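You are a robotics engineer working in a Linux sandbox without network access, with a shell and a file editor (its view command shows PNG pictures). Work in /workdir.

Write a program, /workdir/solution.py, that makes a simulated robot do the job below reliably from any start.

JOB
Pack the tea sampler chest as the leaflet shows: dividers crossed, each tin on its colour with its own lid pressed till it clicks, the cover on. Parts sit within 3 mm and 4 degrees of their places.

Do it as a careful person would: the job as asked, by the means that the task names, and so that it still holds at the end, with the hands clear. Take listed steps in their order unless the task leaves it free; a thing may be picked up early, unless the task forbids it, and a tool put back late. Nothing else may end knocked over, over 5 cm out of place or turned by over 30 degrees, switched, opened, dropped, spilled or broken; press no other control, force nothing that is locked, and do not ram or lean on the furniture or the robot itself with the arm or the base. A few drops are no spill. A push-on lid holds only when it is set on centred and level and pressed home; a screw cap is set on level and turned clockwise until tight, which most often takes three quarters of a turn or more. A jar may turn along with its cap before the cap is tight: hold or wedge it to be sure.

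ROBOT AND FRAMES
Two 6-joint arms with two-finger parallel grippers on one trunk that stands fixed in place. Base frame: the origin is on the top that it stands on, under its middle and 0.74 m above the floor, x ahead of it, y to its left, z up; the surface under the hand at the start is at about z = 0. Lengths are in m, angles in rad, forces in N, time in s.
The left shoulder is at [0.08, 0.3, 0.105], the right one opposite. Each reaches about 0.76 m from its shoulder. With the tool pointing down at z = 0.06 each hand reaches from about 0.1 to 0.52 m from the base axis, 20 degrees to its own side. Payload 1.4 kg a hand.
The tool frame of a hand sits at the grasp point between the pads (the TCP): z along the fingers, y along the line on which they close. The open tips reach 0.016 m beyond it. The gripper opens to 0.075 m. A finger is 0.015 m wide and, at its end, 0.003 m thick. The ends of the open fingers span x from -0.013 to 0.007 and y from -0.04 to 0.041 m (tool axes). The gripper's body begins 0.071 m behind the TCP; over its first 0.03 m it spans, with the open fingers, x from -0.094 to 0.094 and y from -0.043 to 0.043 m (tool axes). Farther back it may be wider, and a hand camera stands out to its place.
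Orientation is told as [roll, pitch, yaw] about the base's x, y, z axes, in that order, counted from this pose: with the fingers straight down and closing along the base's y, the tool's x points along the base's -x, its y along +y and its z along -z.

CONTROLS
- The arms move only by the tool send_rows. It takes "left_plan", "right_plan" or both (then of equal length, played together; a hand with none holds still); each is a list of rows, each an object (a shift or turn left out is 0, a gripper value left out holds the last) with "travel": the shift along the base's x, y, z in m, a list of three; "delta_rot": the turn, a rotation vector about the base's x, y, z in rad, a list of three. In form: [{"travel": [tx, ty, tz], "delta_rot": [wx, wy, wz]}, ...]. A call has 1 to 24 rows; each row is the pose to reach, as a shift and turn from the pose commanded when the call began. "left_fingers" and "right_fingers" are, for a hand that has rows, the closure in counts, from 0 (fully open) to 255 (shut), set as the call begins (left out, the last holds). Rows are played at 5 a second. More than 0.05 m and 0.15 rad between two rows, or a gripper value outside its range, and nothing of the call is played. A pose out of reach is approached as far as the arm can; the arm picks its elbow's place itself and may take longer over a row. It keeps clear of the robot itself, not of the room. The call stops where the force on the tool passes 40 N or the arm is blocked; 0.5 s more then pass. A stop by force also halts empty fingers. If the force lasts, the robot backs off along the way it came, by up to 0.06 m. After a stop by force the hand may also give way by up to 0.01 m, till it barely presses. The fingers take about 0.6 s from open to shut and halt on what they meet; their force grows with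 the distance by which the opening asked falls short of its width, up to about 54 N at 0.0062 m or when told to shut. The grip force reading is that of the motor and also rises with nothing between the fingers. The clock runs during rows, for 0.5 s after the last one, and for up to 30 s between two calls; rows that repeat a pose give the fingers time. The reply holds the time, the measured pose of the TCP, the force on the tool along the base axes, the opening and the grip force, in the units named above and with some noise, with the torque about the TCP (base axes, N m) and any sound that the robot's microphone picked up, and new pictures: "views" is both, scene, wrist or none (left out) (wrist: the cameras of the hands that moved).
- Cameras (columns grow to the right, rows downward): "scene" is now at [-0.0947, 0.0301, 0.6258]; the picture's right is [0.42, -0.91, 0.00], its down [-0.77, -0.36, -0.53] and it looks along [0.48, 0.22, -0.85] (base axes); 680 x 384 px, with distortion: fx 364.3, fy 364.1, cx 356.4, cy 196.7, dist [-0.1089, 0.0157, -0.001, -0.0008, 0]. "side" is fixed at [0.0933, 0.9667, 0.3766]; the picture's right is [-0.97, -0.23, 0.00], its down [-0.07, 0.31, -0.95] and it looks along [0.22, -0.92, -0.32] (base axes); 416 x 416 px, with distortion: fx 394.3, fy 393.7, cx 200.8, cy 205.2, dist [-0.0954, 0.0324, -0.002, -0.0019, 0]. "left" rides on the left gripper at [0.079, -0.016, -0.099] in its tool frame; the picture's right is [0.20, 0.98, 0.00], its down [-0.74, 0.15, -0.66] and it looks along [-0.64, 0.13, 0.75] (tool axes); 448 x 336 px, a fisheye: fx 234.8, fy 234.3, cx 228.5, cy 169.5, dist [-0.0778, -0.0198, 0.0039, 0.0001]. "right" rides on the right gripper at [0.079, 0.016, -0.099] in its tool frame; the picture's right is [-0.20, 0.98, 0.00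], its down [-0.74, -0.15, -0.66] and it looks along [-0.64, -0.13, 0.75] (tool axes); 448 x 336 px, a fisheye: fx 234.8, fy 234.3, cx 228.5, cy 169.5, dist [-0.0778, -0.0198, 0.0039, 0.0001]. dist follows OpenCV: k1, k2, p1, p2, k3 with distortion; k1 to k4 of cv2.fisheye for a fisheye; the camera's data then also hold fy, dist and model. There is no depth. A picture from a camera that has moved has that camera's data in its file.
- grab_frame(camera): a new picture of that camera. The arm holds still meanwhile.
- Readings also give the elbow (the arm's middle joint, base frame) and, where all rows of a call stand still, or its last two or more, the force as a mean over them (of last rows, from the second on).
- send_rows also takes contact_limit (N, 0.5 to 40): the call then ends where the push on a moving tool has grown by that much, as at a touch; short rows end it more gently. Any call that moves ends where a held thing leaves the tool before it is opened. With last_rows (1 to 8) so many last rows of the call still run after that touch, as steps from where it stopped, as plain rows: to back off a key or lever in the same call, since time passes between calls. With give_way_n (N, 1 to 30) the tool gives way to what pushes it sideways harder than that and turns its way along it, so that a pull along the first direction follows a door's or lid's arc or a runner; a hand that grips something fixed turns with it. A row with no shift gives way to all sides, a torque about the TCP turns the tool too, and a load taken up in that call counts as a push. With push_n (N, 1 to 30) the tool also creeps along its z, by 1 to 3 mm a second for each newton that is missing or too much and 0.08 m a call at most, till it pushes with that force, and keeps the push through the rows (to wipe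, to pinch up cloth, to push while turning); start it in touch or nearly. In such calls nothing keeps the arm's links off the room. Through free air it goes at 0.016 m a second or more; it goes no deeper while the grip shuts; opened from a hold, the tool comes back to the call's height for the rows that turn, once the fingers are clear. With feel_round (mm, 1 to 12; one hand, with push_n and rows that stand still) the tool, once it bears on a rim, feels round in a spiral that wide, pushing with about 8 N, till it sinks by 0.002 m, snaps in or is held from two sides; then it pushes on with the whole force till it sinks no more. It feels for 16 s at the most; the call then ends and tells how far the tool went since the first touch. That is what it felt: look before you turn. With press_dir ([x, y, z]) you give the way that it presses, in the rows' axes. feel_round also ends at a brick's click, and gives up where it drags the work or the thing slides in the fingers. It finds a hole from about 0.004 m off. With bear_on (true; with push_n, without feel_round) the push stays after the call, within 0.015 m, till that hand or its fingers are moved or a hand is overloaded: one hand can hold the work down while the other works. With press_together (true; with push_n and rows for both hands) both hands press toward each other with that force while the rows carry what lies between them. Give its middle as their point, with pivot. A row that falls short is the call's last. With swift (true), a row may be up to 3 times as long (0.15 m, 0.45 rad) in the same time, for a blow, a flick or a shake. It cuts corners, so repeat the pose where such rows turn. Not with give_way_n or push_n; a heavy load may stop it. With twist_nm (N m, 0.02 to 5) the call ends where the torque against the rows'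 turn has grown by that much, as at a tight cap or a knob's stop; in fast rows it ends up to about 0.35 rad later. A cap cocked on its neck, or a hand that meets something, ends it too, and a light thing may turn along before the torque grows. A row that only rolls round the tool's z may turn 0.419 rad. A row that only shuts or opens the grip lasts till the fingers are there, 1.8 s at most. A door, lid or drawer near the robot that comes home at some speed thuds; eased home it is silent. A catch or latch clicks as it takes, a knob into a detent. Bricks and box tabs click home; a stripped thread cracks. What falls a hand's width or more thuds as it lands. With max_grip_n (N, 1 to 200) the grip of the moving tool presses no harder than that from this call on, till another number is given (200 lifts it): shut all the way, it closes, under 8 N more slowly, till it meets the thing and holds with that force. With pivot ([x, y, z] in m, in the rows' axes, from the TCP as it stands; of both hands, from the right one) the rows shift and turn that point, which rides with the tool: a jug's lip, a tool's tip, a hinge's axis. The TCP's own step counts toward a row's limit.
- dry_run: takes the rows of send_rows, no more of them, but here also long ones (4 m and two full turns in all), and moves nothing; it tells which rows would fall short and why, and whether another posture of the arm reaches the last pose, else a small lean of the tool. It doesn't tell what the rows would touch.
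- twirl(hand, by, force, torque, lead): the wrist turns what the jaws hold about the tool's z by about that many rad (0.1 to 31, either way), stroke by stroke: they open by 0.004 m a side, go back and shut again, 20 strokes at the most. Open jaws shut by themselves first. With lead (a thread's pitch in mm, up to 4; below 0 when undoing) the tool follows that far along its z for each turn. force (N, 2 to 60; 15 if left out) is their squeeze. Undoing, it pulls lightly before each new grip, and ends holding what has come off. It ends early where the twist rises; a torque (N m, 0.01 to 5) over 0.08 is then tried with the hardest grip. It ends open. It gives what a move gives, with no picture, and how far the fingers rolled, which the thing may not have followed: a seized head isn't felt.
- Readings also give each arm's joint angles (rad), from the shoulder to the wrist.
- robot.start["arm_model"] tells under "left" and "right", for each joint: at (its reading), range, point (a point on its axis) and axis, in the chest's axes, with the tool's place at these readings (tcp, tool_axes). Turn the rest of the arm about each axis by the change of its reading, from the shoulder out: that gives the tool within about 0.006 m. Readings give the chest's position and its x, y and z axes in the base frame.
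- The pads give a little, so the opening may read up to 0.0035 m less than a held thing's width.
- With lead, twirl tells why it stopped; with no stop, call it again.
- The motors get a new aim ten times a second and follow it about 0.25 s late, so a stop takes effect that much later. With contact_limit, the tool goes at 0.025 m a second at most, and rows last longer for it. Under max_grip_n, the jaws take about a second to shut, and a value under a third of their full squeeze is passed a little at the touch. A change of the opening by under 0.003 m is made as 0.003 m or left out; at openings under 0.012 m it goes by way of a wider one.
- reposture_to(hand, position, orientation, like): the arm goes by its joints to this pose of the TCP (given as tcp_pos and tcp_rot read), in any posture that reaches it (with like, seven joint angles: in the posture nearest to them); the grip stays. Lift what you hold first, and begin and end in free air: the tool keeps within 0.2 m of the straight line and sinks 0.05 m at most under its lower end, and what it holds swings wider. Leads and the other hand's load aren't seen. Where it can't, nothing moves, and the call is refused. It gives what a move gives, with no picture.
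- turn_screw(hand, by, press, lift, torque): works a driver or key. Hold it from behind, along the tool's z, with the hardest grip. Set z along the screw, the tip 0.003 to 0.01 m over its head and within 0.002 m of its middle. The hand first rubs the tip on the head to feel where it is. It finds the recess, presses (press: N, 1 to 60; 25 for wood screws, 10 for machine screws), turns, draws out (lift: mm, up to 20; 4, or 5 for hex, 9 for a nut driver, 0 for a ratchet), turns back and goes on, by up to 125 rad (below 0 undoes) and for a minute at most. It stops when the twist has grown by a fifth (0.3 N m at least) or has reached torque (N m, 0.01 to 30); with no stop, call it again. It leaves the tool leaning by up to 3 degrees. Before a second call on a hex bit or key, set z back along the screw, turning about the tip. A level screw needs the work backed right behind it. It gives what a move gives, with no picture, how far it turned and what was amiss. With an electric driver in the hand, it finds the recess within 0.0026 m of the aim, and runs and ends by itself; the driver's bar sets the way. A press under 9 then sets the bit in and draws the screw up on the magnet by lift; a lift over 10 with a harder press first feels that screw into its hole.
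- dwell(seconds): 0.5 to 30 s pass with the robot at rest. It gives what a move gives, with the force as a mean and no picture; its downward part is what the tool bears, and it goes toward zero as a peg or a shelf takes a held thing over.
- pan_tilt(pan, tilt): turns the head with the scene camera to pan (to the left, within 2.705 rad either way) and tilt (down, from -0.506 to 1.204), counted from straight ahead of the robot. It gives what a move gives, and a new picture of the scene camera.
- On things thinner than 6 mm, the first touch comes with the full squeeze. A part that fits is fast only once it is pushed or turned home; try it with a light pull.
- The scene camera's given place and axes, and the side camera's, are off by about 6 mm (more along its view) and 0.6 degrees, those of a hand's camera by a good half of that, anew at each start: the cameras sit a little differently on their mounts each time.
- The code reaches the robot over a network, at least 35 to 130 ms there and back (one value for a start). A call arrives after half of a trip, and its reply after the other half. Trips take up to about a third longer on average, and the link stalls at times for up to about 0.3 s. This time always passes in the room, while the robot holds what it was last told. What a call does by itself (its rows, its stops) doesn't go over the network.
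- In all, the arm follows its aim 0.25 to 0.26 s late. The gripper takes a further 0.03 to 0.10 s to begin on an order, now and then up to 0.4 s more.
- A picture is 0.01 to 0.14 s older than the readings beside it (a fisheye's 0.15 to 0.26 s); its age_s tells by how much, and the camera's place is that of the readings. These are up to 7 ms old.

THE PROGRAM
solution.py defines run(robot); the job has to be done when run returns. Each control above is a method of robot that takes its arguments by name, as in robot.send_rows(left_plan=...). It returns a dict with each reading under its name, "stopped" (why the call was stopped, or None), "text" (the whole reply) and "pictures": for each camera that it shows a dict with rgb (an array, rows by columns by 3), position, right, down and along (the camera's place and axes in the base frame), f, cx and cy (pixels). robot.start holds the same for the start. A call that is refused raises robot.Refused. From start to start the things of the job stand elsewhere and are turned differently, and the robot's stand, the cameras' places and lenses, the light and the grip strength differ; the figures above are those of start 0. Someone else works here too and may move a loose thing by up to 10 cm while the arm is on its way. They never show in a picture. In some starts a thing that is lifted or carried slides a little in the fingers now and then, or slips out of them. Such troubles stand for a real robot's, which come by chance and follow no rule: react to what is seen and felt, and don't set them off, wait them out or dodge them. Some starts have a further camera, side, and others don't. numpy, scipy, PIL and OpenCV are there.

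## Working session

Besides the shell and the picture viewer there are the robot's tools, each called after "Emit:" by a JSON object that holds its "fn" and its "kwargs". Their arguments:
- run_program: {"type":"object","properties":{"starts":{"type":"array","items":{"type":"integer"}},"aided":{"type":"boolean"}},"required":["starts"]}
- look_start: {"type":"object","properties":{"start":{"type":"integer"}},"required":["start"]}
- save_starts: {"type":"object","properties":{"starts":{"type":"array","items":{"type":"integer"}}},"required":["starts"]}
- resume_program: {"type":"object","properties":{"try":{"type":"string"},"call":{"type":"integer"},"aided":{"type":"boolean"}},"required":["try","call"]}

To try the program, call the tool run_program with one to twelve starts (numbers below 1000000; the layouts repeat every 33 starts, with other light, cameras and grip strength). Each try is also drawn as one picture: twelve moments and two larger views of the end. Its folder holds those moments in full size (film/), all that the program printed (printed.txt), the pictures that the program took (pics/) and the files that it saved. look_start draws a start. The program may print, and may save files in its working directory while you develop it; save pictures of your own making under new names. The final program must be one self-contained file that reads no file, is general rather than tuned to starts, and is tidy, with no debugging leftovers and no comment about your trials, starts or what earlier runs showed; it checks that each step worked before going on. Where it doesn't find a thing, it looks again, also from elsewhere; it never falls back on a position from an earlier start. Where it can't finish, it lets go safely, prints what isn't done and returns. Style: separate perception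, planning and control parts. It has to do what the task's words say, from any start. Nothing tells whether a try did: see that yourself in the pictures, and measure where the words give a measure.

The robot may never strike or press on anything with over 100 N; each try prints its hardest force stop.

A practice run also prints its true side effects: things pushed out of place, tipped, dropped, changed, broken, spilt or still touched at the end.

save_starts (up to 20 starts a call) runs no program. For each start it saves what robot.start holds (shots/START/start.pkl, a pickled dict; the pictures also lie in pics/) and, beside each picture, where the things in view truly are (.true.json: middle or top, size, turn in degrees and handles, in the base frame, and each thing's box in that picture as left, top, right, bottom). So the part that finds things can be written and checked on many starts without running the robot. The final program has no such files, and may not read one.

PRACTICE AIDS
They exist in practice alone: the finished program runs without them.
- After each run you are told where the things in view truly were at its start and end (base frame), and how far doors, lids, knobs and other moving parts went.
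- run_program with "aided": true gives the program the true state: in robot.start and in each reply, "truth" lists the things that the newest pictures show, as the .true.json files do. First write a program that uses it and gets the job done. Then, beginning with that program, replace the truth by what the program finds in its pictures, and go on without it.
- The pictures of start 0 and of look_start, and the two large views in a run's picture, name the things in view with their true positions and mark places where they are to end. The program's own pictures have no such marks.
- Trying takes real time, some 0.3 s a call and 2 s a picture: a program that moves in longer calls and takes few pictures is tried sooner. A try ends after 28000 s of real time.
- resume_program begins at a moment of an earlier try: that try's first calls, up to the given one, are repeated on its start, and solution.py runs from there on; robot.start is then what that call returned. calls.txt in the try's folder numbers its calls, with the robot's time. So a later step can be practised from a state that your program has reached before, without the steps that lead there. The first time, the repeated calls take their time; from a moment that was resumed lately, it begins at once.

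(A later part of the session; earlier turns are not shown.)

```bash
cd /workdir && cat src/c_vision.py
```

```text
# ======================================================================================
# Perception: pictures, colours and the fitting of models to edges
# ======================================================================================

# Log colours against the table top: red over green, blue over green, brightness; then how
# widely the hue and the brightness stray.
MATERIALS = {
    "table": (0.0, 0.0, -0.1, 0.05, 0.35), "hidden": (0.0, 0.0, -1.0, 0.3, 1.0),
    "finger": (0.02, 0.02, -0.95, 0.06, 0.4), "paper": (0.04, -0.04, 0.25, 0.06, 0.3),
    "red": (0.95, -0.11, -0.7, 0.07, 0.4), "yellow": (0.26, -1.18, -0.4, 0.07, 0.4),
    "green": (-0.52, -0.46, -0.7, 0.08, 0.4), "blue": (-0.44, 0.47, -0.6, 0.08, 0.4),
    "red label": (0.7, -0.09, -0.68, 0.08, 0.55), "yellow label": (0.24, -0.92, -0.55, 0.08, 0.55),
    "green label": (-0.38, -0.34, -0.75, 0.09, 0.55), "blue label": (-0.3, 0.37, -0.65, 0.09, 0.55),
    "wood": (0.41, -0.31, -0.85, 0.06, 0.5), "floor": (0.43, -0.36, -0.85, 0.06, 0.45),
    "block": (0.28, -0.36, -0.6, 0.06, 0.4), "pale": (0.2, -0.37, -0.3, 0.06, 0.4),
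    "dark": (0.28, -0.2, -1.25, 0.08, 0.4), "brass": (0.29, -1.05, -0.8, 0.1, 0.6),
    "glass": (0.0, 0.01, -0.4, 0.08, 0.35), "steel": (0.03, -0.04, -0.2, 0.1, 0.5),
    "tea": (0.12, -0.04, -0.98, 0.07, 0.35), "print": (0.26, -0.23, -0.65, 0.07, 0.6),
}
MATERIAL_INDEX = {name: index for index, name in enumerate(MATERIALS)}
MATERIAL_TABLE = np.array(list(MATERIALS.values()), np.float32)
TABLE, HIDDEN = MATERIAL_INDEX["table"], MATERIAL_INDEX["hidden"]


def likeness(tones, material):
    """How well log colours suit a material (an index, or one per colour), from 0 to 1."""
    u, v, light, hue_spread, light_spread = np.moveaxis(MATERIAL_TABLE[material], -1, 0)
    strength = np.hypot(u, v)
    cos, sin = np.cos(np.arctan2(v, u)), np.sin(np.arctan2(v, u))
    along = np.arcsinh((tones[..., 0] * cos + tones[..., 1] * sin) / 0.12) - np.arcsinh(strength / 0.12)
    along = along * np.hypot(0.12, strength) / (hue_spread + 0.27 * strength)
    across = (tones[..., 1] * cos - tones[..., 0] * sin) / (hue_spread + 0.04 * strength)
    misfit = along ** 2 + across ** 2 + ((tones[..., 2] - light) / light_spread) ** 2
    return (1 + misfit / 8) ** -4


class Picture:
    """One camera picture with its lens, its stated pose and its white balance."""

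    def __init__(self, shot):
        self.rgb = np.asarray(shot["rgb"], np.float32)
        self.focal = np.array([shot["f"], shot.get("fy", shot["f"])])
        self.centre = np.array([shot["cx"], shot["cy"]])
        self.dist = np.r_[shot.get("dist", []), np.zeros(5)][:5]
        self.fisheye = shot.get("model") == "fisheye"
        axes = np.array([shot["right"], shot["down"], shot["along"]], float).T
        self.pose = rigid(Rotation.from_matrix(axes).as_matrix(), shot["position"])
        logs = np.log(self.rgb[::3, ::3].reshape(-1, 3) + 6)
        logs = logs[logs.mean(1) > np.percentile(logs.mean(1), 35)]
        casts = logs - logs.mean(1, keepdims=True)
        cast = np.zeros(3)
        for width in (0.15, 0.08, 0.05):
            grey = np.abs(casts - cast).max(1) < width
            cast = np.median(casts[grey], 0) if grey.any() else cast
        self.white = (cast + np.percentile(logs[grey].mean(1) if grey.any() else logs, 35)).astype(np.float32)

    def tones(self, rgb):
        logs = np.log(np.maximum(rgb, 0) + 6) - self.white
        return np.stack([logs[..., 0] - logs[..., 1], logs[..., 2] - logs[..., 1], logs.mean(-1)], -1)

    def project(self, points):
        """Pixels of points that are given in the camera's frame."""
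        k = self.dist
        if self.fisheye:
            radius = norm(points[..., :2]) + 1e-12
            angle = np.minimum(np.arctan2(radius, points[..., 2]), 1.6)
            square = angle ** 2
            scale = angle * (1 + square * (k[0] + square * (k[1] + square * (k[2] + square * k[3])))) / radius
            return points[..., :2] * scale[..., None] * self.focal + self.centre
        flat = points[..., :2] / np.maximum(points[..., 2:], 1e-3)
        x, y, square = flat[..., 0], flat[..., 1], np.minimum((flat ** 2).sum(-1), 2.5)
        skew = np.stack([2 * k[2] * x * y + k[3] * (square + 2 * x * x),
                         2 * k[3] * x * y + k[2] * (square + 2 * y * y)], -1) * (square < 2.5)[..., None]
        scale = 1 + square * (k[0] + square * (k[1] + square * k[4]))
        return (flat * scale[..., None] + skew) * self.focal + self.centre

    def shows(self, pixels, border=3):
        height, width = self.rgb.shape[:2]
        inside = ((pixels > border) & (pixels < [width - 1 - border, height - 1 - border])).all(-1)
        if self.fisheye:
            inside &= norm(pixels - self.centre) < 0.95 * self.focal[0] - border
        return inside

    def sample(self, pixels, image=None):
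        pixels = pixels.astype(np.float32)
        return cv2.remap(self.rgb if image is None else image, pixels[..., 0], pixels[..., 1],
                         cv2.INTER_LINEAR, borderMode=cv2.BORDER_REPLICATE)


def cast_rays(bodies, camera, rays):
    """For rays in the camera's frame: the distance, material, body, solid and upward part of
    the normal of the first thing that each meets."""
    count = len(rays)
    depth, material = np.full(count, np.inf), np.full(count, TABLE)
    owner, part, facing_up = np.full(count, -1), np.full(count, -1), np.ones(count)
    for index, body in enumerate(bodies):
        world = body.world()
        view = inverse(world) @ camera
        eye, local = view[:3, 3], rays @ view[:3, :3].T
        offset = body.middle - eye
        near = np.flatnonzero(offset @ offset - np.maximum(local @ offset, 0) ** 2 < body.size ** 2)
        for number, solid in enumerate(body.solids if len(near) else ()):
            reach, normals = solid.hit(eye, local[near])
            first = reach < depth[near]
            chosen, normals = near[first], normals[first]
            depth[chosen], owner[chosen], part[chosen] = reach[first], index, number
            material[chosen] = np.where(normals[:, 2] > 0.9, MATERIAL_INDEX[solid.top], MATERIAL_INDEX[solid.material])
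            facing_up[chosen] = normals @ world[2, :3]
    return depth, material, owner, part, facing_up


class Outline:
    """The edges of some bodies that a camera should see, with the materials on both their sides."""

    SIDE_STEP = 1.6

    def __init__(self, picture, camera, bodies, wanted):
        self.picture, self.camera, self.bodies = picture, camera, bodies
        rows = []
        for body in wanted:
            view = inverse(camera.world()) @ body.world()
            for number, solid in enumerate(body.solids):
                points, tangents = solid.edges(inverse(view)[:3, 3])
                rows.append(np.c_[carry(view, points), tangents @ view[:3, :3].T,
                                  np.tile([bodies.index(body), number], (len(points), 1))])
        rows = np.vstack(rows)
        across = np.cross(unit(rows[:, :3]), rows[:, 3:6])
        keep = picture.shows(picture.project(rows[:, :3]), 4) & (rows[:, 2] > 0.01) & (norm(across) > 0.25)
        points, across, owner, part = rows[keep, :3], unit(across[keep]), *rows[keep, 6:].T.astype(int)
        rays, distance = unit(points), norm(points)
        step = across * self.SIDE_STEP / picture.focal[0]
        cast = cast_rays(bodies, camera.world(), unit(np.vstack([rays - step, rays + step, rays])))
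        depth, material, met, met_part, facing_up = (np.reshape(values, (3, -1)) for values in cast)
        own = (met[:2] == owner) & (met_part[:2] == part)
        covered = (depth[:2] < distance - 4 * MM) & (met[:2] != owner)
        contrast = norm((MATERIAL_TABLE[material[0], :3] - MATERIAL_TABLE[material[1], :3]) * [1, 1, 0.5])
        brighter = np.where(contrast < 0.15, np.round(facing_up[1] - facing_up[0]), 0)
        crease = (brighter != 0) & own.all(0) & (material[0] == MATERIAL_INDEX["wood"])
        keep = ((depth[2] > distance - 1.2 * MM) & own.any(0) & ~covered.any(0)
                & (material[:2] != HIDDEN).all(0) & ((contrast >= 0.15) | crease))
        self.points, self.owner = points[keep], owner[keep]
        self.material, self.brighter = material[:2, keep], brighter[keep]
        self.plainness = np.clip(contrast[keep] / 0.55, 0.5, 1) ** 2
        self.pixels = picture.project(self.points)
        slopes = np.stack([picture.project(self.points + 1e-5 * axis) - self.pixels for axis in np.eye(3)], -1) / 1e-5
        along = unit(np.einsum("nij,nj->ni", slopes, np.cross(across[keep], rays[keep])))
        self.normals = np.c_[along[:, 1], -along[:, 0]]
        self.normals *= np.sign(np.einsum("ni,nij,nj->n", self.normals, slopes, across[keep]))[:, None]
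        self.pull = np.einsum("ni,nij->nj", self.normals, slopes)

    def jacobian(self, coordinates):
        """How many pixels each edge point moves along its normal for each (node, axis)."""
        twists, eye = {}, inverse(self.camera.world())
        for node in {node for node, _ in coordinates}:
            moves = np.array([body.rides_on(node) for body in self.bodies])[self.owner] * 1.0 - self.camera.rides_on(node)
            twists[node] = np.zeros((len(self.points), 6))
            if moves.any():
                frame = eye @ node.world()
                lever = np.cross(self.points - frame[:3, 3], self.pull)
                twists[node] = moves[:, None] * np.c_[self.pull @ frame[:3, :3], lever @ frame[:3, :3]]
        return np.stack([twists[node][:, axis] for node, axis in coordinates], 1)

    def search(self, reach):
        """Offsets along the normals, and how much each looks like the expected edge."""
        offsets = np.arange(-reach - 3, reach + 3.01, 0.5)
        line = self.pixels[:, None] + self.normals[:, None] * offsets[:, None]
        along = np.c_[-self.normals[:, 1], self.normals[:, 0]][:, None]
        profile = np.mean([self.picture.sample(line + k * along) for k in (-1, 0, 1)], axis=0)
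        slope = norm(gaussian_filter1d(profile, 1.2, axis=1, order=1))
        smooth = self.picture.tones(uniform_filter1d(profile, 3, axis=1))
        sides = smooth[:, 2:-10], smooth[:, 10:-2]
        own = [likeness(sides[k], self.material[k][:, None]) for k in (0, 1)]
        swapped = [likeness(sides[k], self.material[1 - k][:, None]) for k in (0, 1)]
        for k in (0, 1):
            unknown = (self.material[k] == TABLE)[:, None]
            own[k] = np.where(unknown, np.maximum(own[k], 0.3 * (1 - swapped[k] / (own[1 - k] + 1e-6))), own[k])
        fit = np.sqrt(own[0] * own[1])
        told = own[0] * own[1] / (own[0] * own[1] + own[0] * swapped[1] + swapped[0] * own[1] + 1e-9)
        shading = np.clip((sides[1][..., 2] - sides[0][..., 2]) * self.brighter[:, None] / 0.3, 0, 1)
        change = norm(sides[1] - sides[0])
        match = np.sqrt(fit) * np.where(self.brighter[:, None] != 0, 0.7 * shading, np.clip(2.5 * told - 0.7, 0, 1))
        left, middle, right = slope[:, 5:-7], slope[:, 6:-6], slope[:, 7:-5]
        peak = (middle >= left) & (middle > right) & self.picture.shows(line[:, 6:-6])
        fine = 0.25 * (right - left) / np.maximum(2 * middle - left - right, 1e-6)
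        score = peak * match * np.clip(change / 0.25, 0, 1) * middle / maximum_filter1d(middle, 7, axis=1).clip(1e-6)
        return offsets[6:-6] + peak * fine, score


def loose(x=0.0, y=0.0, z=0.0, roll=0.0, pitch=0.0, yaw=0.0):
    """Standard deviations along a node's own axes, given in millimetres and degrees."""
    return np.r_[np.array([x, y, z]) * MM, np.array([roll, pitch, yaw]) * DEG]


class Belief:
    """One joint Gaussian over the errors of all poses that are not exactly known."""

    def __init__(self):
        self.coordinates = []
        self.covariance = np.zeros((0, 0))

    def reset(self, node, spread=np.zeros(6)):
        """Forgets what was known of the node's pose and gives it a new uncertainty."""
        keep = [index for index, (owner, _) in enumerate(self.coordinates) if owner is not node]
        axes = np.flatnonzero(spread)
        self.coordinates = [self.coordinates[index] for index in keep] + [(node, axis) for axis in axes]
        self.covariance = block_diag(self.covariance[np.ix_(keep, keep)], np.diag(spread[axes] ** 2))

    def blur(self, node, spread):
        growth = [spread[axis] ** 2 * (owner is node) for owner, axis in self.coordinates]
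        self.covariance = self.covariance + np.diag(growth)

    def poses(self):
        return {node: node.pose for node, _ in self.coordinates}

    def move(self, origins, errors):
        twists = {node: np.zeros(6) for node in origins}
        for (node, axis), error in zip(self.coordinates, errors):
            twists[node][axis] = error
        for node, twist in twists.items():
            node.pose = origins[node] @ from_twist(twist)


@dataclass
class Fit:
    """How many edge points of a body were expected in a picture, and how many were found;
    faint edges count for less."""
    expected: float = 0.0
    found: float = 0.0
    accepted: bool = False

    @property
    def share(self):
        return self.found / max(self.expected, 1)


def best_guess(slopes, score):
    """A coarse search, over the likely errors, for the best match of all edge points."""
    generator = np.random.default_rng(0)
    chosen = generator.permutation(len(score))[:350]
    axes = np.linalg.svd(slopes[chosen], full_matrices=False)[2][:6]
    slopes, score = slopes[chosen] @ axes.T, score[chosen]
    size, middle = len(axes), score.shape[1] // 2
    mean, spread = np.zeros(size), 1.3 * np.eye(size)
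    for blur in (7, 5, 4, 3, 2.5, 2):
        soft = gaussian_filter1d(maximum_filter1d(score, 3, axis=1), blur, axis=1, mode="constant") * blur
        soft = np.pad(np.minimum(soft, 1.2), ((0, 0), (1, 1)))
        steps = mean + generator.standard_normal((700, size)) @ spread.T
        steps[0], steps[1] = 0, mean
        index = np.clip(np.rint(2 * steps @ slopes.T).astype(int) + middle + 1, 0, soft.shape[1] - 1)
        merit = soft[np.arange(len(soft)), index].mean(1) - 0.004 * (steps ** 2).sum(1)
        elite = steps[np.argsort(-merit)[:40]]
        mean = elite[:15].mean(0)
        spread = np.linalg.cholesky(np.atleast_2d(np.cov(elite.T)) + 1e-5 * np.eye(size))
    return mean @ axes


def fit_edges(picture, camera, bodies, wanted, belief, least_share=0.6):
    """Corrects the belief so that the edges of the wanted bodies lie on the picture's; if too
    few of them are found there, everything stays as it was."""
    origins, root = belief.poses(), np.linalg.cholesky(belief.covariance)
    state, fit = np.zeros(len(root)), Fit()
    for stage in range(3):
        outline = Outline(picture, camera, bodies, wanted)
        count = len(outline.points)
        if count < 20:
            belief.move(origins, 0 * state)
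            return Fit()
        slopes = outline.jacobian(belief.coordinates) @ root
        reach = (int(np.clip(3.5 * norm(slopes).mean() + 2, 4, 30)), 4, 3)[stage]
        offsets, score = outline.search(reach)
        step = best_guess(slopes, score) if reach > 4 else 0 * state
        rows = np.arange(count)
        for width in (2.5, 2.0, 1.5, 1.2, 1.0) if stage < 2 else (1.5, 1.0, 0.8, 0.7, 0.7):
            misses = offsets - (slopes @ step)[:, None]
            merit = score / (1 + (misses / width) ** 2) ** 2
            best = merit.argmax(1)
            weight, miss = merit[rows, best] * min(1.5, 200 / count), misses[rows, best]
            information = slopes.T @ (slopes * weight[:, None]) + np.eye(len(state))
            step = step + np.linalg.solve(information, slopes.T @ (weight * miss) - state - step)
        state = state + step
        belief.move(origins, root @ state)
    matched = (score[rows, best] > 0.15) & (np.abs(miss) < 1.0)
    fit.expected, fit.found = outline.plainness.sum(), outline.plainness[matched].sum()
    fit.accepted = fit.share >= least_share and norm(state) < 6
    fit.debug, fit.strain = (outline, matched, miss, weight), norm(state)  # DEV
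    if fit.accepted:
        belief.covariance = root @ np.linalg.solve(information, root.T)
    else:
        belief.move(origins, 0 * state)
    return fit


class TableMap:
    """A picture laid flat on the table top, in which things are sought by their colours."""

    CELL, CORNER, SHAPE = 3 * MM, np.array([-0.15, -0.81]), (480, 540)

    def __init__(self, picture, camera):
        self.camera = camera.world()
        self.rays = self._rays(np.indices(self.SHAPE).transpose(1, 2, 0))
        pixels = picture.project(self.rays)
        self.seen = picture.shows(pixels) & (self.rays[..., 2] > 0.1)
        self.tones = picture.tones(picture.sample(pixels))
        self.layers = {}

    def _rays(self, cells):
        spots = cells * self.CELL + self.CORNER
        return unit(carry(inverse(self.camera), np.concatenate([spots, 0 * spots[..., :1]], -1)))

    def _layer(self, material, width=1):
        if (material, width) not in self.layers:
            layer = (likeness(self.tones, material) * self.seen).astype(np.float32)
            self.layers[material, width] = cv2.blur(layer, (width, width))
        return self.layers[material, width]

    def _seeds(self, thing, known, count):
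        """Cells where much of the thing's main colour lies that no known body accounts for."""
        evidence = self._layer(MATERIAL_INDEX[thing.solids[0].material])
        cells = evidence > 0.2
        cells[cells] = cast_rays(known, self.camera, self.rays[cells])[2] < 0
        width = int(1.2 * thing.size / self.CELL)
        evidence = cv2.blur(evidence * cells, (width, width))
        seeds = []
        while len(seeds) < count and evidence.max() > 0.012:
            seeds.append(np.array(np.unravel_index(evidence.argmax(), self.SHAPE)))
            cv2.circle(evidence, seeds[-1][::-1].tolist(), int(0.9 * width), 0, -1)
        return seeds

    def _match(self, thing, parts, seed):
        """The score and pose of the best match of the thing's colours near a seed."""
        generator = np.random.default_rng(0)
        stride = max(1, int(thing.size / 16 / self.CELL))
        eye, shrink = self.camera[:3, 3], 1 - thing.middle[2] / self.camera[2, 3]
        centre = eye[:2] + (seed * self.CELL + self.CORNER - eye[:2]) * shrink
        half = int((thing.size + norm(centre - eye[:2]) / eye[2] * thing.middle[2]) / shrink / self.CELL / stride) + 2
        cells = seed + (np.indices((2 * half + 1,) * 2).reshape(2, -1).T - half) * stride
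        rays, slides = self._rays(cells), (np.indices((25, 25)).reshape(2, -1).T - 12) * stride
        best = 0.0, None
        for yaw in np.arange(0, thing.kind.period + 1e-3, 10 * DEG):
            thing.pose = upright(*centre, 0, yaw)
            depth, material = cast_rays(parts, self.camera, rays)[:2]
            shown = (material != TABLE) & (material != HIDDEN)
            if shown.sum() <= 4 * (material == HIDDEN).sum():
                continue
            near = cv2.dilate(shown.reshape(2 * half + 1, -1).astype(np.uint8), np.ones((5, 5), np.uint8)).ravel() > 0
            gain = np.where(shown, eye[2] / -(rays @ self.camera[2, :3] * depth), 1 / shrink)
            score, total = 0, 0
            for index in np.unique(material[shown]):
                unlike = near & (likeness(MATERIAL_TABLE[:, :3], index) < 0.3)[material]
                weight = (material == index).sum() ** 0.4
                total += weight
                for sign, mask in ((1, material == index), (-1, unlike)):
                    chosen = generator.permutation(np.flatnonzero(mask))[:70]
                    if len(chosen):
                        spots = (cells[chosen] + slides[:, None] * gain[chosen, None]).astype(np.float32)
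                        values = cv2.remap(self._layer(index, stride), spots[..., 1], spots[..., 0], cv2.INTER_NEAREST)
                        score = score + sign * weight * values.mean(1)
            if score.max() / total > best[0]:
                best = score.max() / total, upright(*(centre + slides[score.argmax()] * self.CELL), 0, yaw)
        return best

    def candidates(self, thing, parts, known):
        """Likely poses of a thing, with the parts that ride on it, the best first."""
        pose = thing.pose
        matches = [self._match(thing, parts, seed) for seed in self._seeds(thing, known, 3 if thing.kind.period else 6)]
        thing.pose = pose
        return sorted((match for match in matches if match[0] > 0.1), key=lambda match: -match[0])
```

```bash
cd /workdir && cat src/d_world.py
```

```text
# ======================================================================================
# Perception: the state of the robot and the things
# ======================================================================================

class Limb:
    """One arm as a chain of nodes. Each joint has an unknown zero, which the pictures correct,
    and some play, which trails the way that the joint last moved."""

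    PLAY = np.array([4, 2, 2, 2, 4, 2]) * 1e-3

    def __init__(self, side, belief):
        self.side, self.belief, self.kinematics = side, belief, Kinematics(side)
        self.zeros, self.links, parent = [], [], None
        for offset, axis, solids in zip(self.kinematics.links, Kinematics.AXES, link_solids()):
            self.zeros.append(Body("zero", (), offset, parent))
            parent = Body("link", solids, None, self.zeros[-1])
            self.links.append(parent)
            belief.reset(self.zeros[-1], 0.025 * np.eye(6)[3 + axis])
        mount = camera_mount(side)
        self.tool = Body("palm", palm_solids(mount), self.kinematics.flange, parent)
        self.fingers = [Body("finger", finger_solids(sign), None, self.tool) for sign in (1, -1)]
        seat = Body("seat", (), shift(*mount[:3, 3]), self.tool)
        self.camera = Body("camera", (), rigid(mount[:3, :3]), seat)
        belief.reset(seat, loose(3, 3, 3, 0.35, 0.35, 0.35))
        self.read, self.slack, self.width = None, np.zeros(6), OPEN_WIDTH

    def follow(self, reading):
        """Takes over a reading; the farther the arm has moved, the less certain its zeros are."""
        self.read_pose = rigid(Rotation.from_euler("xyz", reading[self.side + "_tcp_rot"]).as_matrix(),
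                               reading[self.side + "_tcp_pos"]) @ TOOL_DOWN
        joints, sign = reading[self.side + "_joint angles"], SIDES[self.side]
        angles = np.array([-sign * joints[0], joints[1], joints[3] - np.pi / 2, joints[4] - np.pi / 2,
                           sign * (joints[5] - np.pi / 2), sign * joints[6]])
        solved = self.kinematics.solve(self.read_pose)
        if solved is not None and np.abs(solved - angles).max() < 0.01:
            angles = solved
        change = np.zeros(6) if self.read is None else angles - self.read
        slack = np.clip(self.slack - change, -self.PLAY, self.PLAY)
        doubts = 0.4 * np.abs(slack - self.slack) + min(0.004, 0.012 * norm(change))
        self.read, self.slack, self.width = angles, slack, reading[self.side + "_width"]
        for zero, link, axis, angle, doubt in zip(self.zeros, self.links, Kinematics.AXES, angles + slack, doubts):
            link.pose = turn(axis, angle)
            self.belief.blur(zero, np.full(6, doubt))
        for finger, sign in zip(self.fingers, (1, -1)):
            finger.pose = shift(0, sign * self.width / 2)

    def offsets(self):
        return np.array([rotvec(zero.pose)[axis] for zero, axis in zip(self.zeros, Kinematics.AXES)])

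    def angles(self):
        """The best estimate of the true joint angles."""
        return self.read + self.slack + self.offsets()

    def rests(self):
        return np.abs(self.angles() - REST[self.side]).max() < 0.1

    def bodies(self):
        return self.links[:4] + [self.tool] + self.fingers


@dataclass
class View:
    """A picture, the camera that took it, and how well each thing fitted."""
    picture: Picture
    camera: Body
    fits: dict = field(default_factory=dict)

    def confirms(self, thing):
        return self.fits.get(thing, Fit()).accepted

    def doubts(self, thing):
        fit = self.fits.get(thing, Fit())
        return fit.expected >= 20 and not fit.accepted

    def refutes(self, thing):
        fit = self.fits.get(thing, Fit())
        return fit.expected >= 50 and fit.share < 0.35


class World:
    """All that is believed about the robot and the things, and how pictures correct it."""

    def __init__(self, reading):
        self.belief = Belief()
        self.limbs = {side: Limb(side, self.belief) for side in SIDES}
        self.mast = Body("mast", mast_solids())
        self.head_camera = Body("head camera", (), None, Body("head"))
        self.belief.reset(self.head_camera, loose(6, 6, 10, 0.6, 0.6, 0.6))
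        self.things = make_things()
        self.follow(reading)

    def follow(self, reading):
        for limb in self.limbs.values():
            limb.follow(reading)

    def known(self):
        return [thing for thing in self.things.values() if thing.known]

    def missing(self):
        return [thing for thing in self.things.values() if thing.parent is None and (thing.lost or not thing.known)]

    def bodies(self):
        return self.known() + [self.mast] + [body for limb in self.limbs.values() for body in limb.bodies()]

    def held(self, side):
        return next((thing for thing in self.things.values() if thing.parent is self.limbs[side].tool), None)

    def load(self, thing):
        """The thing and all that rides on it."""
        return [other for other in self.things.values() if other.rides_on(thing)]

    def put(self, thing, parent, pose, spread):
        """Gives a thing a new parent and pose, with the uncertainty that its kind allows."""
        thing.parent, thing.pose, thing.known, thing.lost = parent, pose, True, False
        self.belief.reset(thing, spread * [1, 1, 1, 1, 1, thing.kind.period > 0])

    def grasp(self, thing, side, hold):
        """The fingers have closed on a thing, and have centred it between them."""
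        tool = self.limbs[side].tool
        pose = inverse(tool.world()) @ thing.world()
        self.put(thing, tool, shift(y=-(pose @ hold)[1, 3]) @ pose, loose(1, 1, 0.7, 1, 1, 1))

    def release(self, thing, target):
        """A thing is let go at a target, on which it comes to rest level."""
        pose, support = inverse(target.world()) @ thing.world(), target.parent.parent
        if thing.kind is DIVIDER:
            pose, spread = np.eye(4), loose(0.7, 0.3, 0.2, 0.7, 0.1, 0.2)
        elif thing.kind is LID and support is not None:
            pose, spread = np.eye(4), loose(0.3, 0.3, 0.7, 0.5, 0.5)
            self.belief.blur(support, loose(1, 1))
        else:
            pose, spread = upright(*pose[:2, 3], 0, yaw_of(pose)), loose(1, 1, 0, 0, 0, 1)
        self.put(thing, support, target.parent.pose @ target.pose @ pose, spread)

    def observe(self, name, shot):
        """Fits all that is known to a picture, the most telling things first."""
        view = View(Picture(shot), self.limbs[name].camera if name in SIDES else self.head_camera)
        bodies, eye = self.bodies(), view.picture.pose[:3, 3]
        if name not in SIDES:
            self.head_camera.parent.pose = view.picture.pose
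            self.belief.blur(self.head_camera, loose(0.5, 0.5, 0.5, 0.05, 0.05, 0.05))
        elif self.held(name) is None and self.limbs[name].width > 0.02:
            fit_edges(view.picture, view.camera, bodies, self.limbs[name].fingers, self.belief)
        things = [thing for thing in self.known() if thing.kind is not LEAFLET or name not in SIDES]
        things.sort(key=lambda thing: norm(thing.world()[:3, 3] - eye) / thing.size)
        for thing in things:
            self.belief.blur(thing, loose(0.3, 0.3, 0.1, 0.1, 0.1, 0.15))
            view.fits[thing] = fit_edges(view.picture, view.camera, bodies, [thing], self.belief)
        for thing in things:
            if view.doubts(thing):
                self.refit(view, thing, loose(3, 3, 2, 2, 2, 2))
            thing.lost = view.refutes(thing) or (thing.lost and not view.confirms(thing))
        return view

    def refit(self, view, thing, spread):
        """Fits a thing again that may have shifted by so much."""
        before = self.belief.covariance
        self.belief.blur(thing, spread)
        view.fits[thing] = fit_edges(view.picture, view.camera, self.bodies(), [thing], self.belief)
        if not view.confirms(thing):
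            self.belief.covariance = before
        return view.confirms(thing)

    def search(self, view, things):
        """Looks all over a picture for things that stand on the table."""
        table = TableMap(view.picture, view.camera) if things else None
        for thing in things:
            parts = self.load(thing)
            others = [body for body in self.bodies() if body not in parts]
            pose = self._identify(view, table, thing, parts, others)
            if pose is not None:
                self.put(thing, None, pose, loose(10, 10, 0, 0, 0, 4))
                for part in parts:
                    if not part.known:
                        self.put(part, part.parent, part.pose, loose(2, 0.4, 0, 1, 0, 0.4))
                view.fits[thing] = fit_edges(view.picture, view.camera, self.bodies(), parts, self.belief, 0.4)

    def _identify(self, view, table, thing, parts, others):
        """The candidate pose whose edges fit best, if any fits."""
        before, best, least = thing.pose, None, 0.0
        for score, pose in table.candidates(thing, parts, others)[:3]:
            for quarter in (0, 1) if thing.kind is COVER else (0,):
                thing.pose, trial = pose @ turn(2, quarter * np.pi / 2), Belief()
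                scale = max(1.0, thing.size / 0.12)
                trial.reset(thing, loose(5 * scale, 5 * scale, 0, 0, 0, 6 * (thing.kind.period > 0)))
                fit = fit_edges(view.picture, view.camera, others + parts, parts, trial, 0.45)
                middle = carry(thing.pose, [thing.middle])
                free = all(other.gap(middle)[0] > 0.015 for other in others if other in self.things.values())
                merit = (score + 0.5) * fit.share * min(1.0, fit.found / 50)
                self.note = getattr(self, 'note', []) + [(thing.name, score, fit, merit, thing.pose, free)]  # DEV
                if fit.accepted and free and merit > max(least, 0.55):
                    best, least = thing.pose, merit
        thing.pose = before
        return best
```

```bash
cd /workdir && cat src/e_planning.py
```

```text
# ======================================================================================
# Planning: seats, holds and routes
# ======================================================================================

PAD = shift(1.5 * MM, 0, 13 * MM)
TRAVEL_HEIGHT = 0.085


def stance(position, heading, tilt, roll=0.0):
    """The tool's pose with its pads at a position and its fingers leaning toward a heading."""
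    return upright(*position, heading) @ turn(0, roll) @ turn(1, -tilt) @ TOOL_DOWN @ inverse(PAD)


def packing_order(things):
    """The leaflet's steps: each thing with its seat."""
    chest = things["chest"]
    steps = [("dark divider", shift(z=FLOOR), chest), ("pale divider", upright(0, 0, FLOOR, np.pi / 2), chest)]
    steps += [(colour + " tin", shift(*np.array(SPOTS[colour]) * MM, FLOOR), chest) for colour in COLOURS]
    steps += [(colour + " lid", shift(z=LID_SEAT), things[colour + " tin"]) for colour in COLOURS]
    steps += [("cover", shift(z=LEDGE), chest)]
    return [(things[name], Body("seat", (), pose, parent)) for name, pose, parent in steps]


def open_width(thing):
    """The opening with which the fingers come down round a thing."""
    return min(thing.kind.grip_width + 22 * MM, OPEN_WIDTH)


def release_width(thing):
    return thing.kind.grip_width + 11 * MM


def carrying(thing, target, height):
    """The tool's pose that holds the thing in its hand at a height over a target."""
    return raised(target.world() @ inverse(thing.pose), height)


def offset(thing, target):
    """How far a thing is from a target, along the base's axes."""
    return difference(thing.world(), target.world())


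def straight(start, goal, step=0.02):
    """Poses along a straight line, without the start."""
    change = difference(goal, start)
    count = int(max(norm(change[:3]) / step, norm(change[3:]) / 0.1)) + 1
    return [displaced(start, change * (index + 1) / count) for index in range(count)]


@dataclass(order=True)
class Station:
    """The tool's pose in which a thing is taken or left, and how far it can rise from there."""
    cost: float = np.inf
    rise: float = 0.0
    turn: float = 0.0


@dataclass
class Plan:
    """Which arm takes a thing, and how: the hold is the tool's pose in the thing's frame."""
    cost: float = np.inf
    side: str = None
    hold: np.ndarray = None
    rise: float = 0.0


class Planner:
    """Chooses holds and routes that an arm reaches with room to spare while the other one rests."""

    TILTS = np.array([0, 10, 20, 30, 40, 50]) * DEG
    LEAST_ROOM, LEAST_GAP, GOOD_GAP, GOOD_COST = 0.06, 1 * MM, 12 * MM, 12.0

    def __init__(self, world):
        self.world, self.failures, self.surroundings = world, [], {}
        for side, other in zip(SIDES, reversed(SIDES)):
            limb = world.limbs[other]
            frames = limb.kinematics.frames(REST[other])
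            self.surroundings[side] = [(world.mast, np.eye(4)), *zip(limb.links[:4], frames),
                                       *((body, frames[-1]) for body in [limb.tool] + limb.fingers)]

    def avoid(self, side, pose):
        """Makes tool poses like this one, in which something went wrong, cost more."""
        self.failures.append((side, pose))

    def reluctance(self, side, pose):
        changes = [difference(pose, failed) for other, failed in self.failures if other == side]
        return sum(4 * max(0, 1 - norm(change[:3]) / 0.03) * max(0, 1 - norm(change[3:]) / 0.5) for change in changes)

    def room(self, side, pose):
        limb = self.world.limbs[side]
        angles = limb.kinematics.solve(pose)
        return limb.kinematics.room(None if angles is None else angles - limb.offsets())

    def gaps(self, side, pose, width, without=None, load=None):
        """For each obstacle, the room to spare round the hand at a pose and round its load."""
        limb = self.world.limbs[side]
        frames = limb.kinematics.frames(limb.kinematics.solve(pose))
        fine = [carry(pose @ shift(0, sign * width / 2), finger.points) for finger, sign in zip(limb.fingers, (1, -1))]
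        if load is not None:
            fine.append(carry(pose @ load.pose, load.points))
        groups = [np.vstack(fine), carry(pose, limb.tool.points),
                  np.vstack([carry(frames[index], limb.links[index].points) for index in (2, 3)])]
        points, group = np.vstack(groups), np.repeat(np.arange(3), [len(members) for members in groups])
        margin = np.array([0, 8, 15])[group] * MM
        gaps = [(thing.gap(points) - margin).min() for thing in self.world.known() if thing not in (without, load)]
        gaps += [body.gap(points, place).min() - 10 * MM for body, place in self.surroundings[side]]
        gaps += [limb.links[index].gap(points[group < 2], frames[index]).min() - 6 * MM for index in (0, 1)]
        return np.array(gaps + [(points[:, 2] - margin)[group > 0].min()])

    def station(self, side, thing, pose, hold, width):
        """The best of the turns in which a thing looks the same at a pose, for this hold."""
        full_rise, options = max(TRAVEL_HEIGHT - pose[2, 3], thing.kind.entry + 0.02), []
        for angle in np.arange(0, 2 * np.pi - 0.01, thing.kind.period or 15 * DEG):
            low = pose @ turn(2, angle) @ hold
            room = self.room(side, low)
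            for shortfall in (0, 0.015, 0.03) if room > self.LEAST_ROOM else ():
                least = min(room, self.room(side, raised(low, full_rise - shortfall)))
                if least > self.LEAST_ROOM:
                    roll, spin = self.world.limbs[side].kinematics.solve(low)[4:]
                    cost = (max(0, 0.3 - least) / 0.2) ** 2 + shortfall / 0.015 + (spin / 2) ** 2 + (roll / 0.7) ** 2
                    options.append(Station(cost + self.reluctance(side, low), full_rise - shortfall, angle))
                    break
        best = Station()
        for option in sorted(options):
            if option.cost < best.cost:
                low = pose @ turn(2, option.turn) @ hold
                gaps = np.minimum(self.gaps(side, low, width, thing), self.gaps(side, raised(low, option.rise), width, thing))
                if gaps.min() > self.LEAST_GAP:
                    option.cost += ((np.maximum(self.GOOD_GAP - gaps, 0) / (7 * MM)) ** 2).sum()
                    best = min(best, option)
        return best

    def holds(self, thing):
        """The ways to hold a thing, each with what it costs in itself."""
        headings = np.arange(0, np.pi - 0.01, 15 * DEG) if thing.kind is COVER else (0,)
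        offsets = {-0.028: 0, 0.028: 1.5, -0.045: 1, 0.045: 3} if thing.kind is DIVIDER else {0: 0}
        for tilt, heading, offset in itertools.product(self.TILTS, headings, offsets):
            yield (offsets[offset] + ((tilt - 15 * DEG) / (15 * DEG)) ** 2,
                   stance((offset, 0, thing.kind.height - thing.kind.grip_depth), heading, tilt))

    def direct(self, thing, start, goal):
        """The best way for one arm to bring a thing from one pose to another."""
        best = Plan()
        for (cost, hold), side in itertools.product(sorted(self.holds(thing), key=lambda pair: pair[0]), SIDES):
            if cost < best.cost:
                taking = self.station(side, thing, start, hold, open_width(thing))
                if cost + taking.cost < best.cost:
                    total = cost + taking.cost + 0.3 * self.world.limbs[side].rests()
                    total += self.station(side, thing, goal, hold, release_width(thing)).cost
                    if total < best.cost:
                        best = Plan(total, side, turn(2, taking.turn) @ hold, taking.rise)
        return best

    def free_spots(self, thing):
        """Seats on the table between the arms where a thing can wait, the roomiest first."""
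        grid = np.array(list(itertools.product(np.arange(0.14, 0.43, 0.02), np.arange(-0.24, 0.25, 0.02), [0.01])))
        others = [other for other in self.world.known() if other is not thing] + [self.world.mast]
        reach = norm(thing.points[:, :2]).max()
        ring = np.array([[np.cos(angle), np.sin(angle), 0] for angle in np.arange(0, 2 * np.pi, 20 * DEG)])
        points = (grid[:, None] + np.vstack([ring * reach, ring * reach / 2])).reshape(-1, 3)
        spare = np.min([other.gap(points) for other in others], axis=0).reshape(len(grid), -1).min(1)
        merit = np.where(spare > 0.015, np.minimum(spare, 0.04) - 0.1 * norm(grid[:, :2] - [0.27, 0]), -np.inf)
        while np.isfinite(merit.max()):
            x, y, _ = grid[merit.argmax()]
            merit[norm(grid[:, :2] - [x, y]) < 0.05] = -np.inf
            yield Body("spot", (), upright(x, y, 0, yaw_of(thing.world())))

    def transfer(self, thing, seat):
        """How to take a thing, and where to bring it: to its seat, or to where the other arm gets it."""
        best, target = self.direct(thing, thing.world(), seat.world()), seat
        cost = best.cost
        if cost > self.GOOD_COST and thing.kind is not DIVIDER:
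            for spot in itertools.islice(self.free_spots(thing), 4):
                first = self.direct(thing, thing.world(), spot.world())
                second = self.direct(thing, spot.world(), seat.world()).cost if first.cost < cost else np.inf
                if first.cost + second + 3 < cost:
                    best, target, cost = first, spot, first.cost + second + 3
        return best, target

    def pressing(self, lid):
        """Which arm presses a lid, and how: with shut fingertips, best right under the wrist."""
        best, top = Plan(), carry(lid.world(), [0, 0, LID_HEIGHT + 3.5 * MM])
        for side, tilt in itertools.product(SIDES, np.arange(10, 51, 5) * DEG):
            x, y, _ = top - self.world.limbs[side].kinematics.base
            pose = stance(top, np.arctan2(y, x), tilt)
            cost = (tilt / (10 * DEG) - 1) ** 2 + 0.5 * self.world.limbs[side].rests() + self.reluctance(side, pose)
            if (cost < best.cost and min(self.room(side, pose), self.room(side, raised(pose, 0.025))) > 0.15
                    and self.gaps(side, raised(pose, 0.01), 0.0).min() > self.LEAST_GAP):
                best = Plan(cost, side, inverse(lid.world()) @ pose, 0.025)
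        return best

    def route(self, side, goal, width):
        """Poses from where the tool is to a goal, round the arm's base and over all things."""
        limb = self.world.limbs[side]
        load, base = self.world.held(side), limb.kinematics.base

        def coordinates(pose):
            frame = pose @ PAD @ TOOL_DOWN
            x, y, z = frame[:3, 3] - base
            heading, roll, pitch = Rotation.from_matrix(frame[:3, :3]).as_euler("ZXY")
            return np.array([np.hypot(x, y), np.arctan2(y, x), z, wrap(heading - np.arctan2(y, x)), -pitch, roll])

        def pose_at(radius, swing, z, heading, tilt, roll):
            return stance(base + [radius * np.cos(swing), radius * np.sin(swing), z], swing + heading, tilt, roll)

        ends = [coordinates(limb.tool.world()), coordinates(goal)]
        level = TRAVEL_HEIGHT + (load.kind.height - load.kind.grip_depth if load else 0.005)
        needed = min(self.GOOD_GAP, *(self.gaps(side, pose_at(*end), width, load=load).min() - MM for end in ends))
        best, best_gap = None, min(0, needed)
        for (near, far), extra in itertools.product(((0, 1), (0.22, 0.46), (0.27, 0.36)), (0, 0.025, 0.05, -0.015)):
            vias = [np.r_[np.clip(end[0], near, far), end[1], max(end[2], level + extra), end[3:]] for end in ends]
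            corners, poses = [ends[0], *vias, ends[1]], []
            for a, b in zip(corners, corners[1:]):
                change = (b - a) * [1, max(a[0], b[0]), 1, 1, 1, 1]
                count = int(max(norm(change[:3]) / 0.03, (norm(change[3:]) + abs(b - a)[1]) / 0.11) + 0.9)
                poses += [pose_at(*(a + (b - a) * (index + 1) / count)) for index in range(count)]
            poses.append(goal)
            if min(self.room(side, pose) for pose in poses) > 0.02:
                gap = min(self.gaps(side, pose, width, load=load).min() for pose in poses)
                if gap >= needed:
                    return poses
                if gap > best_gap:
                    best, best_gap = poses, gap
        return best
```

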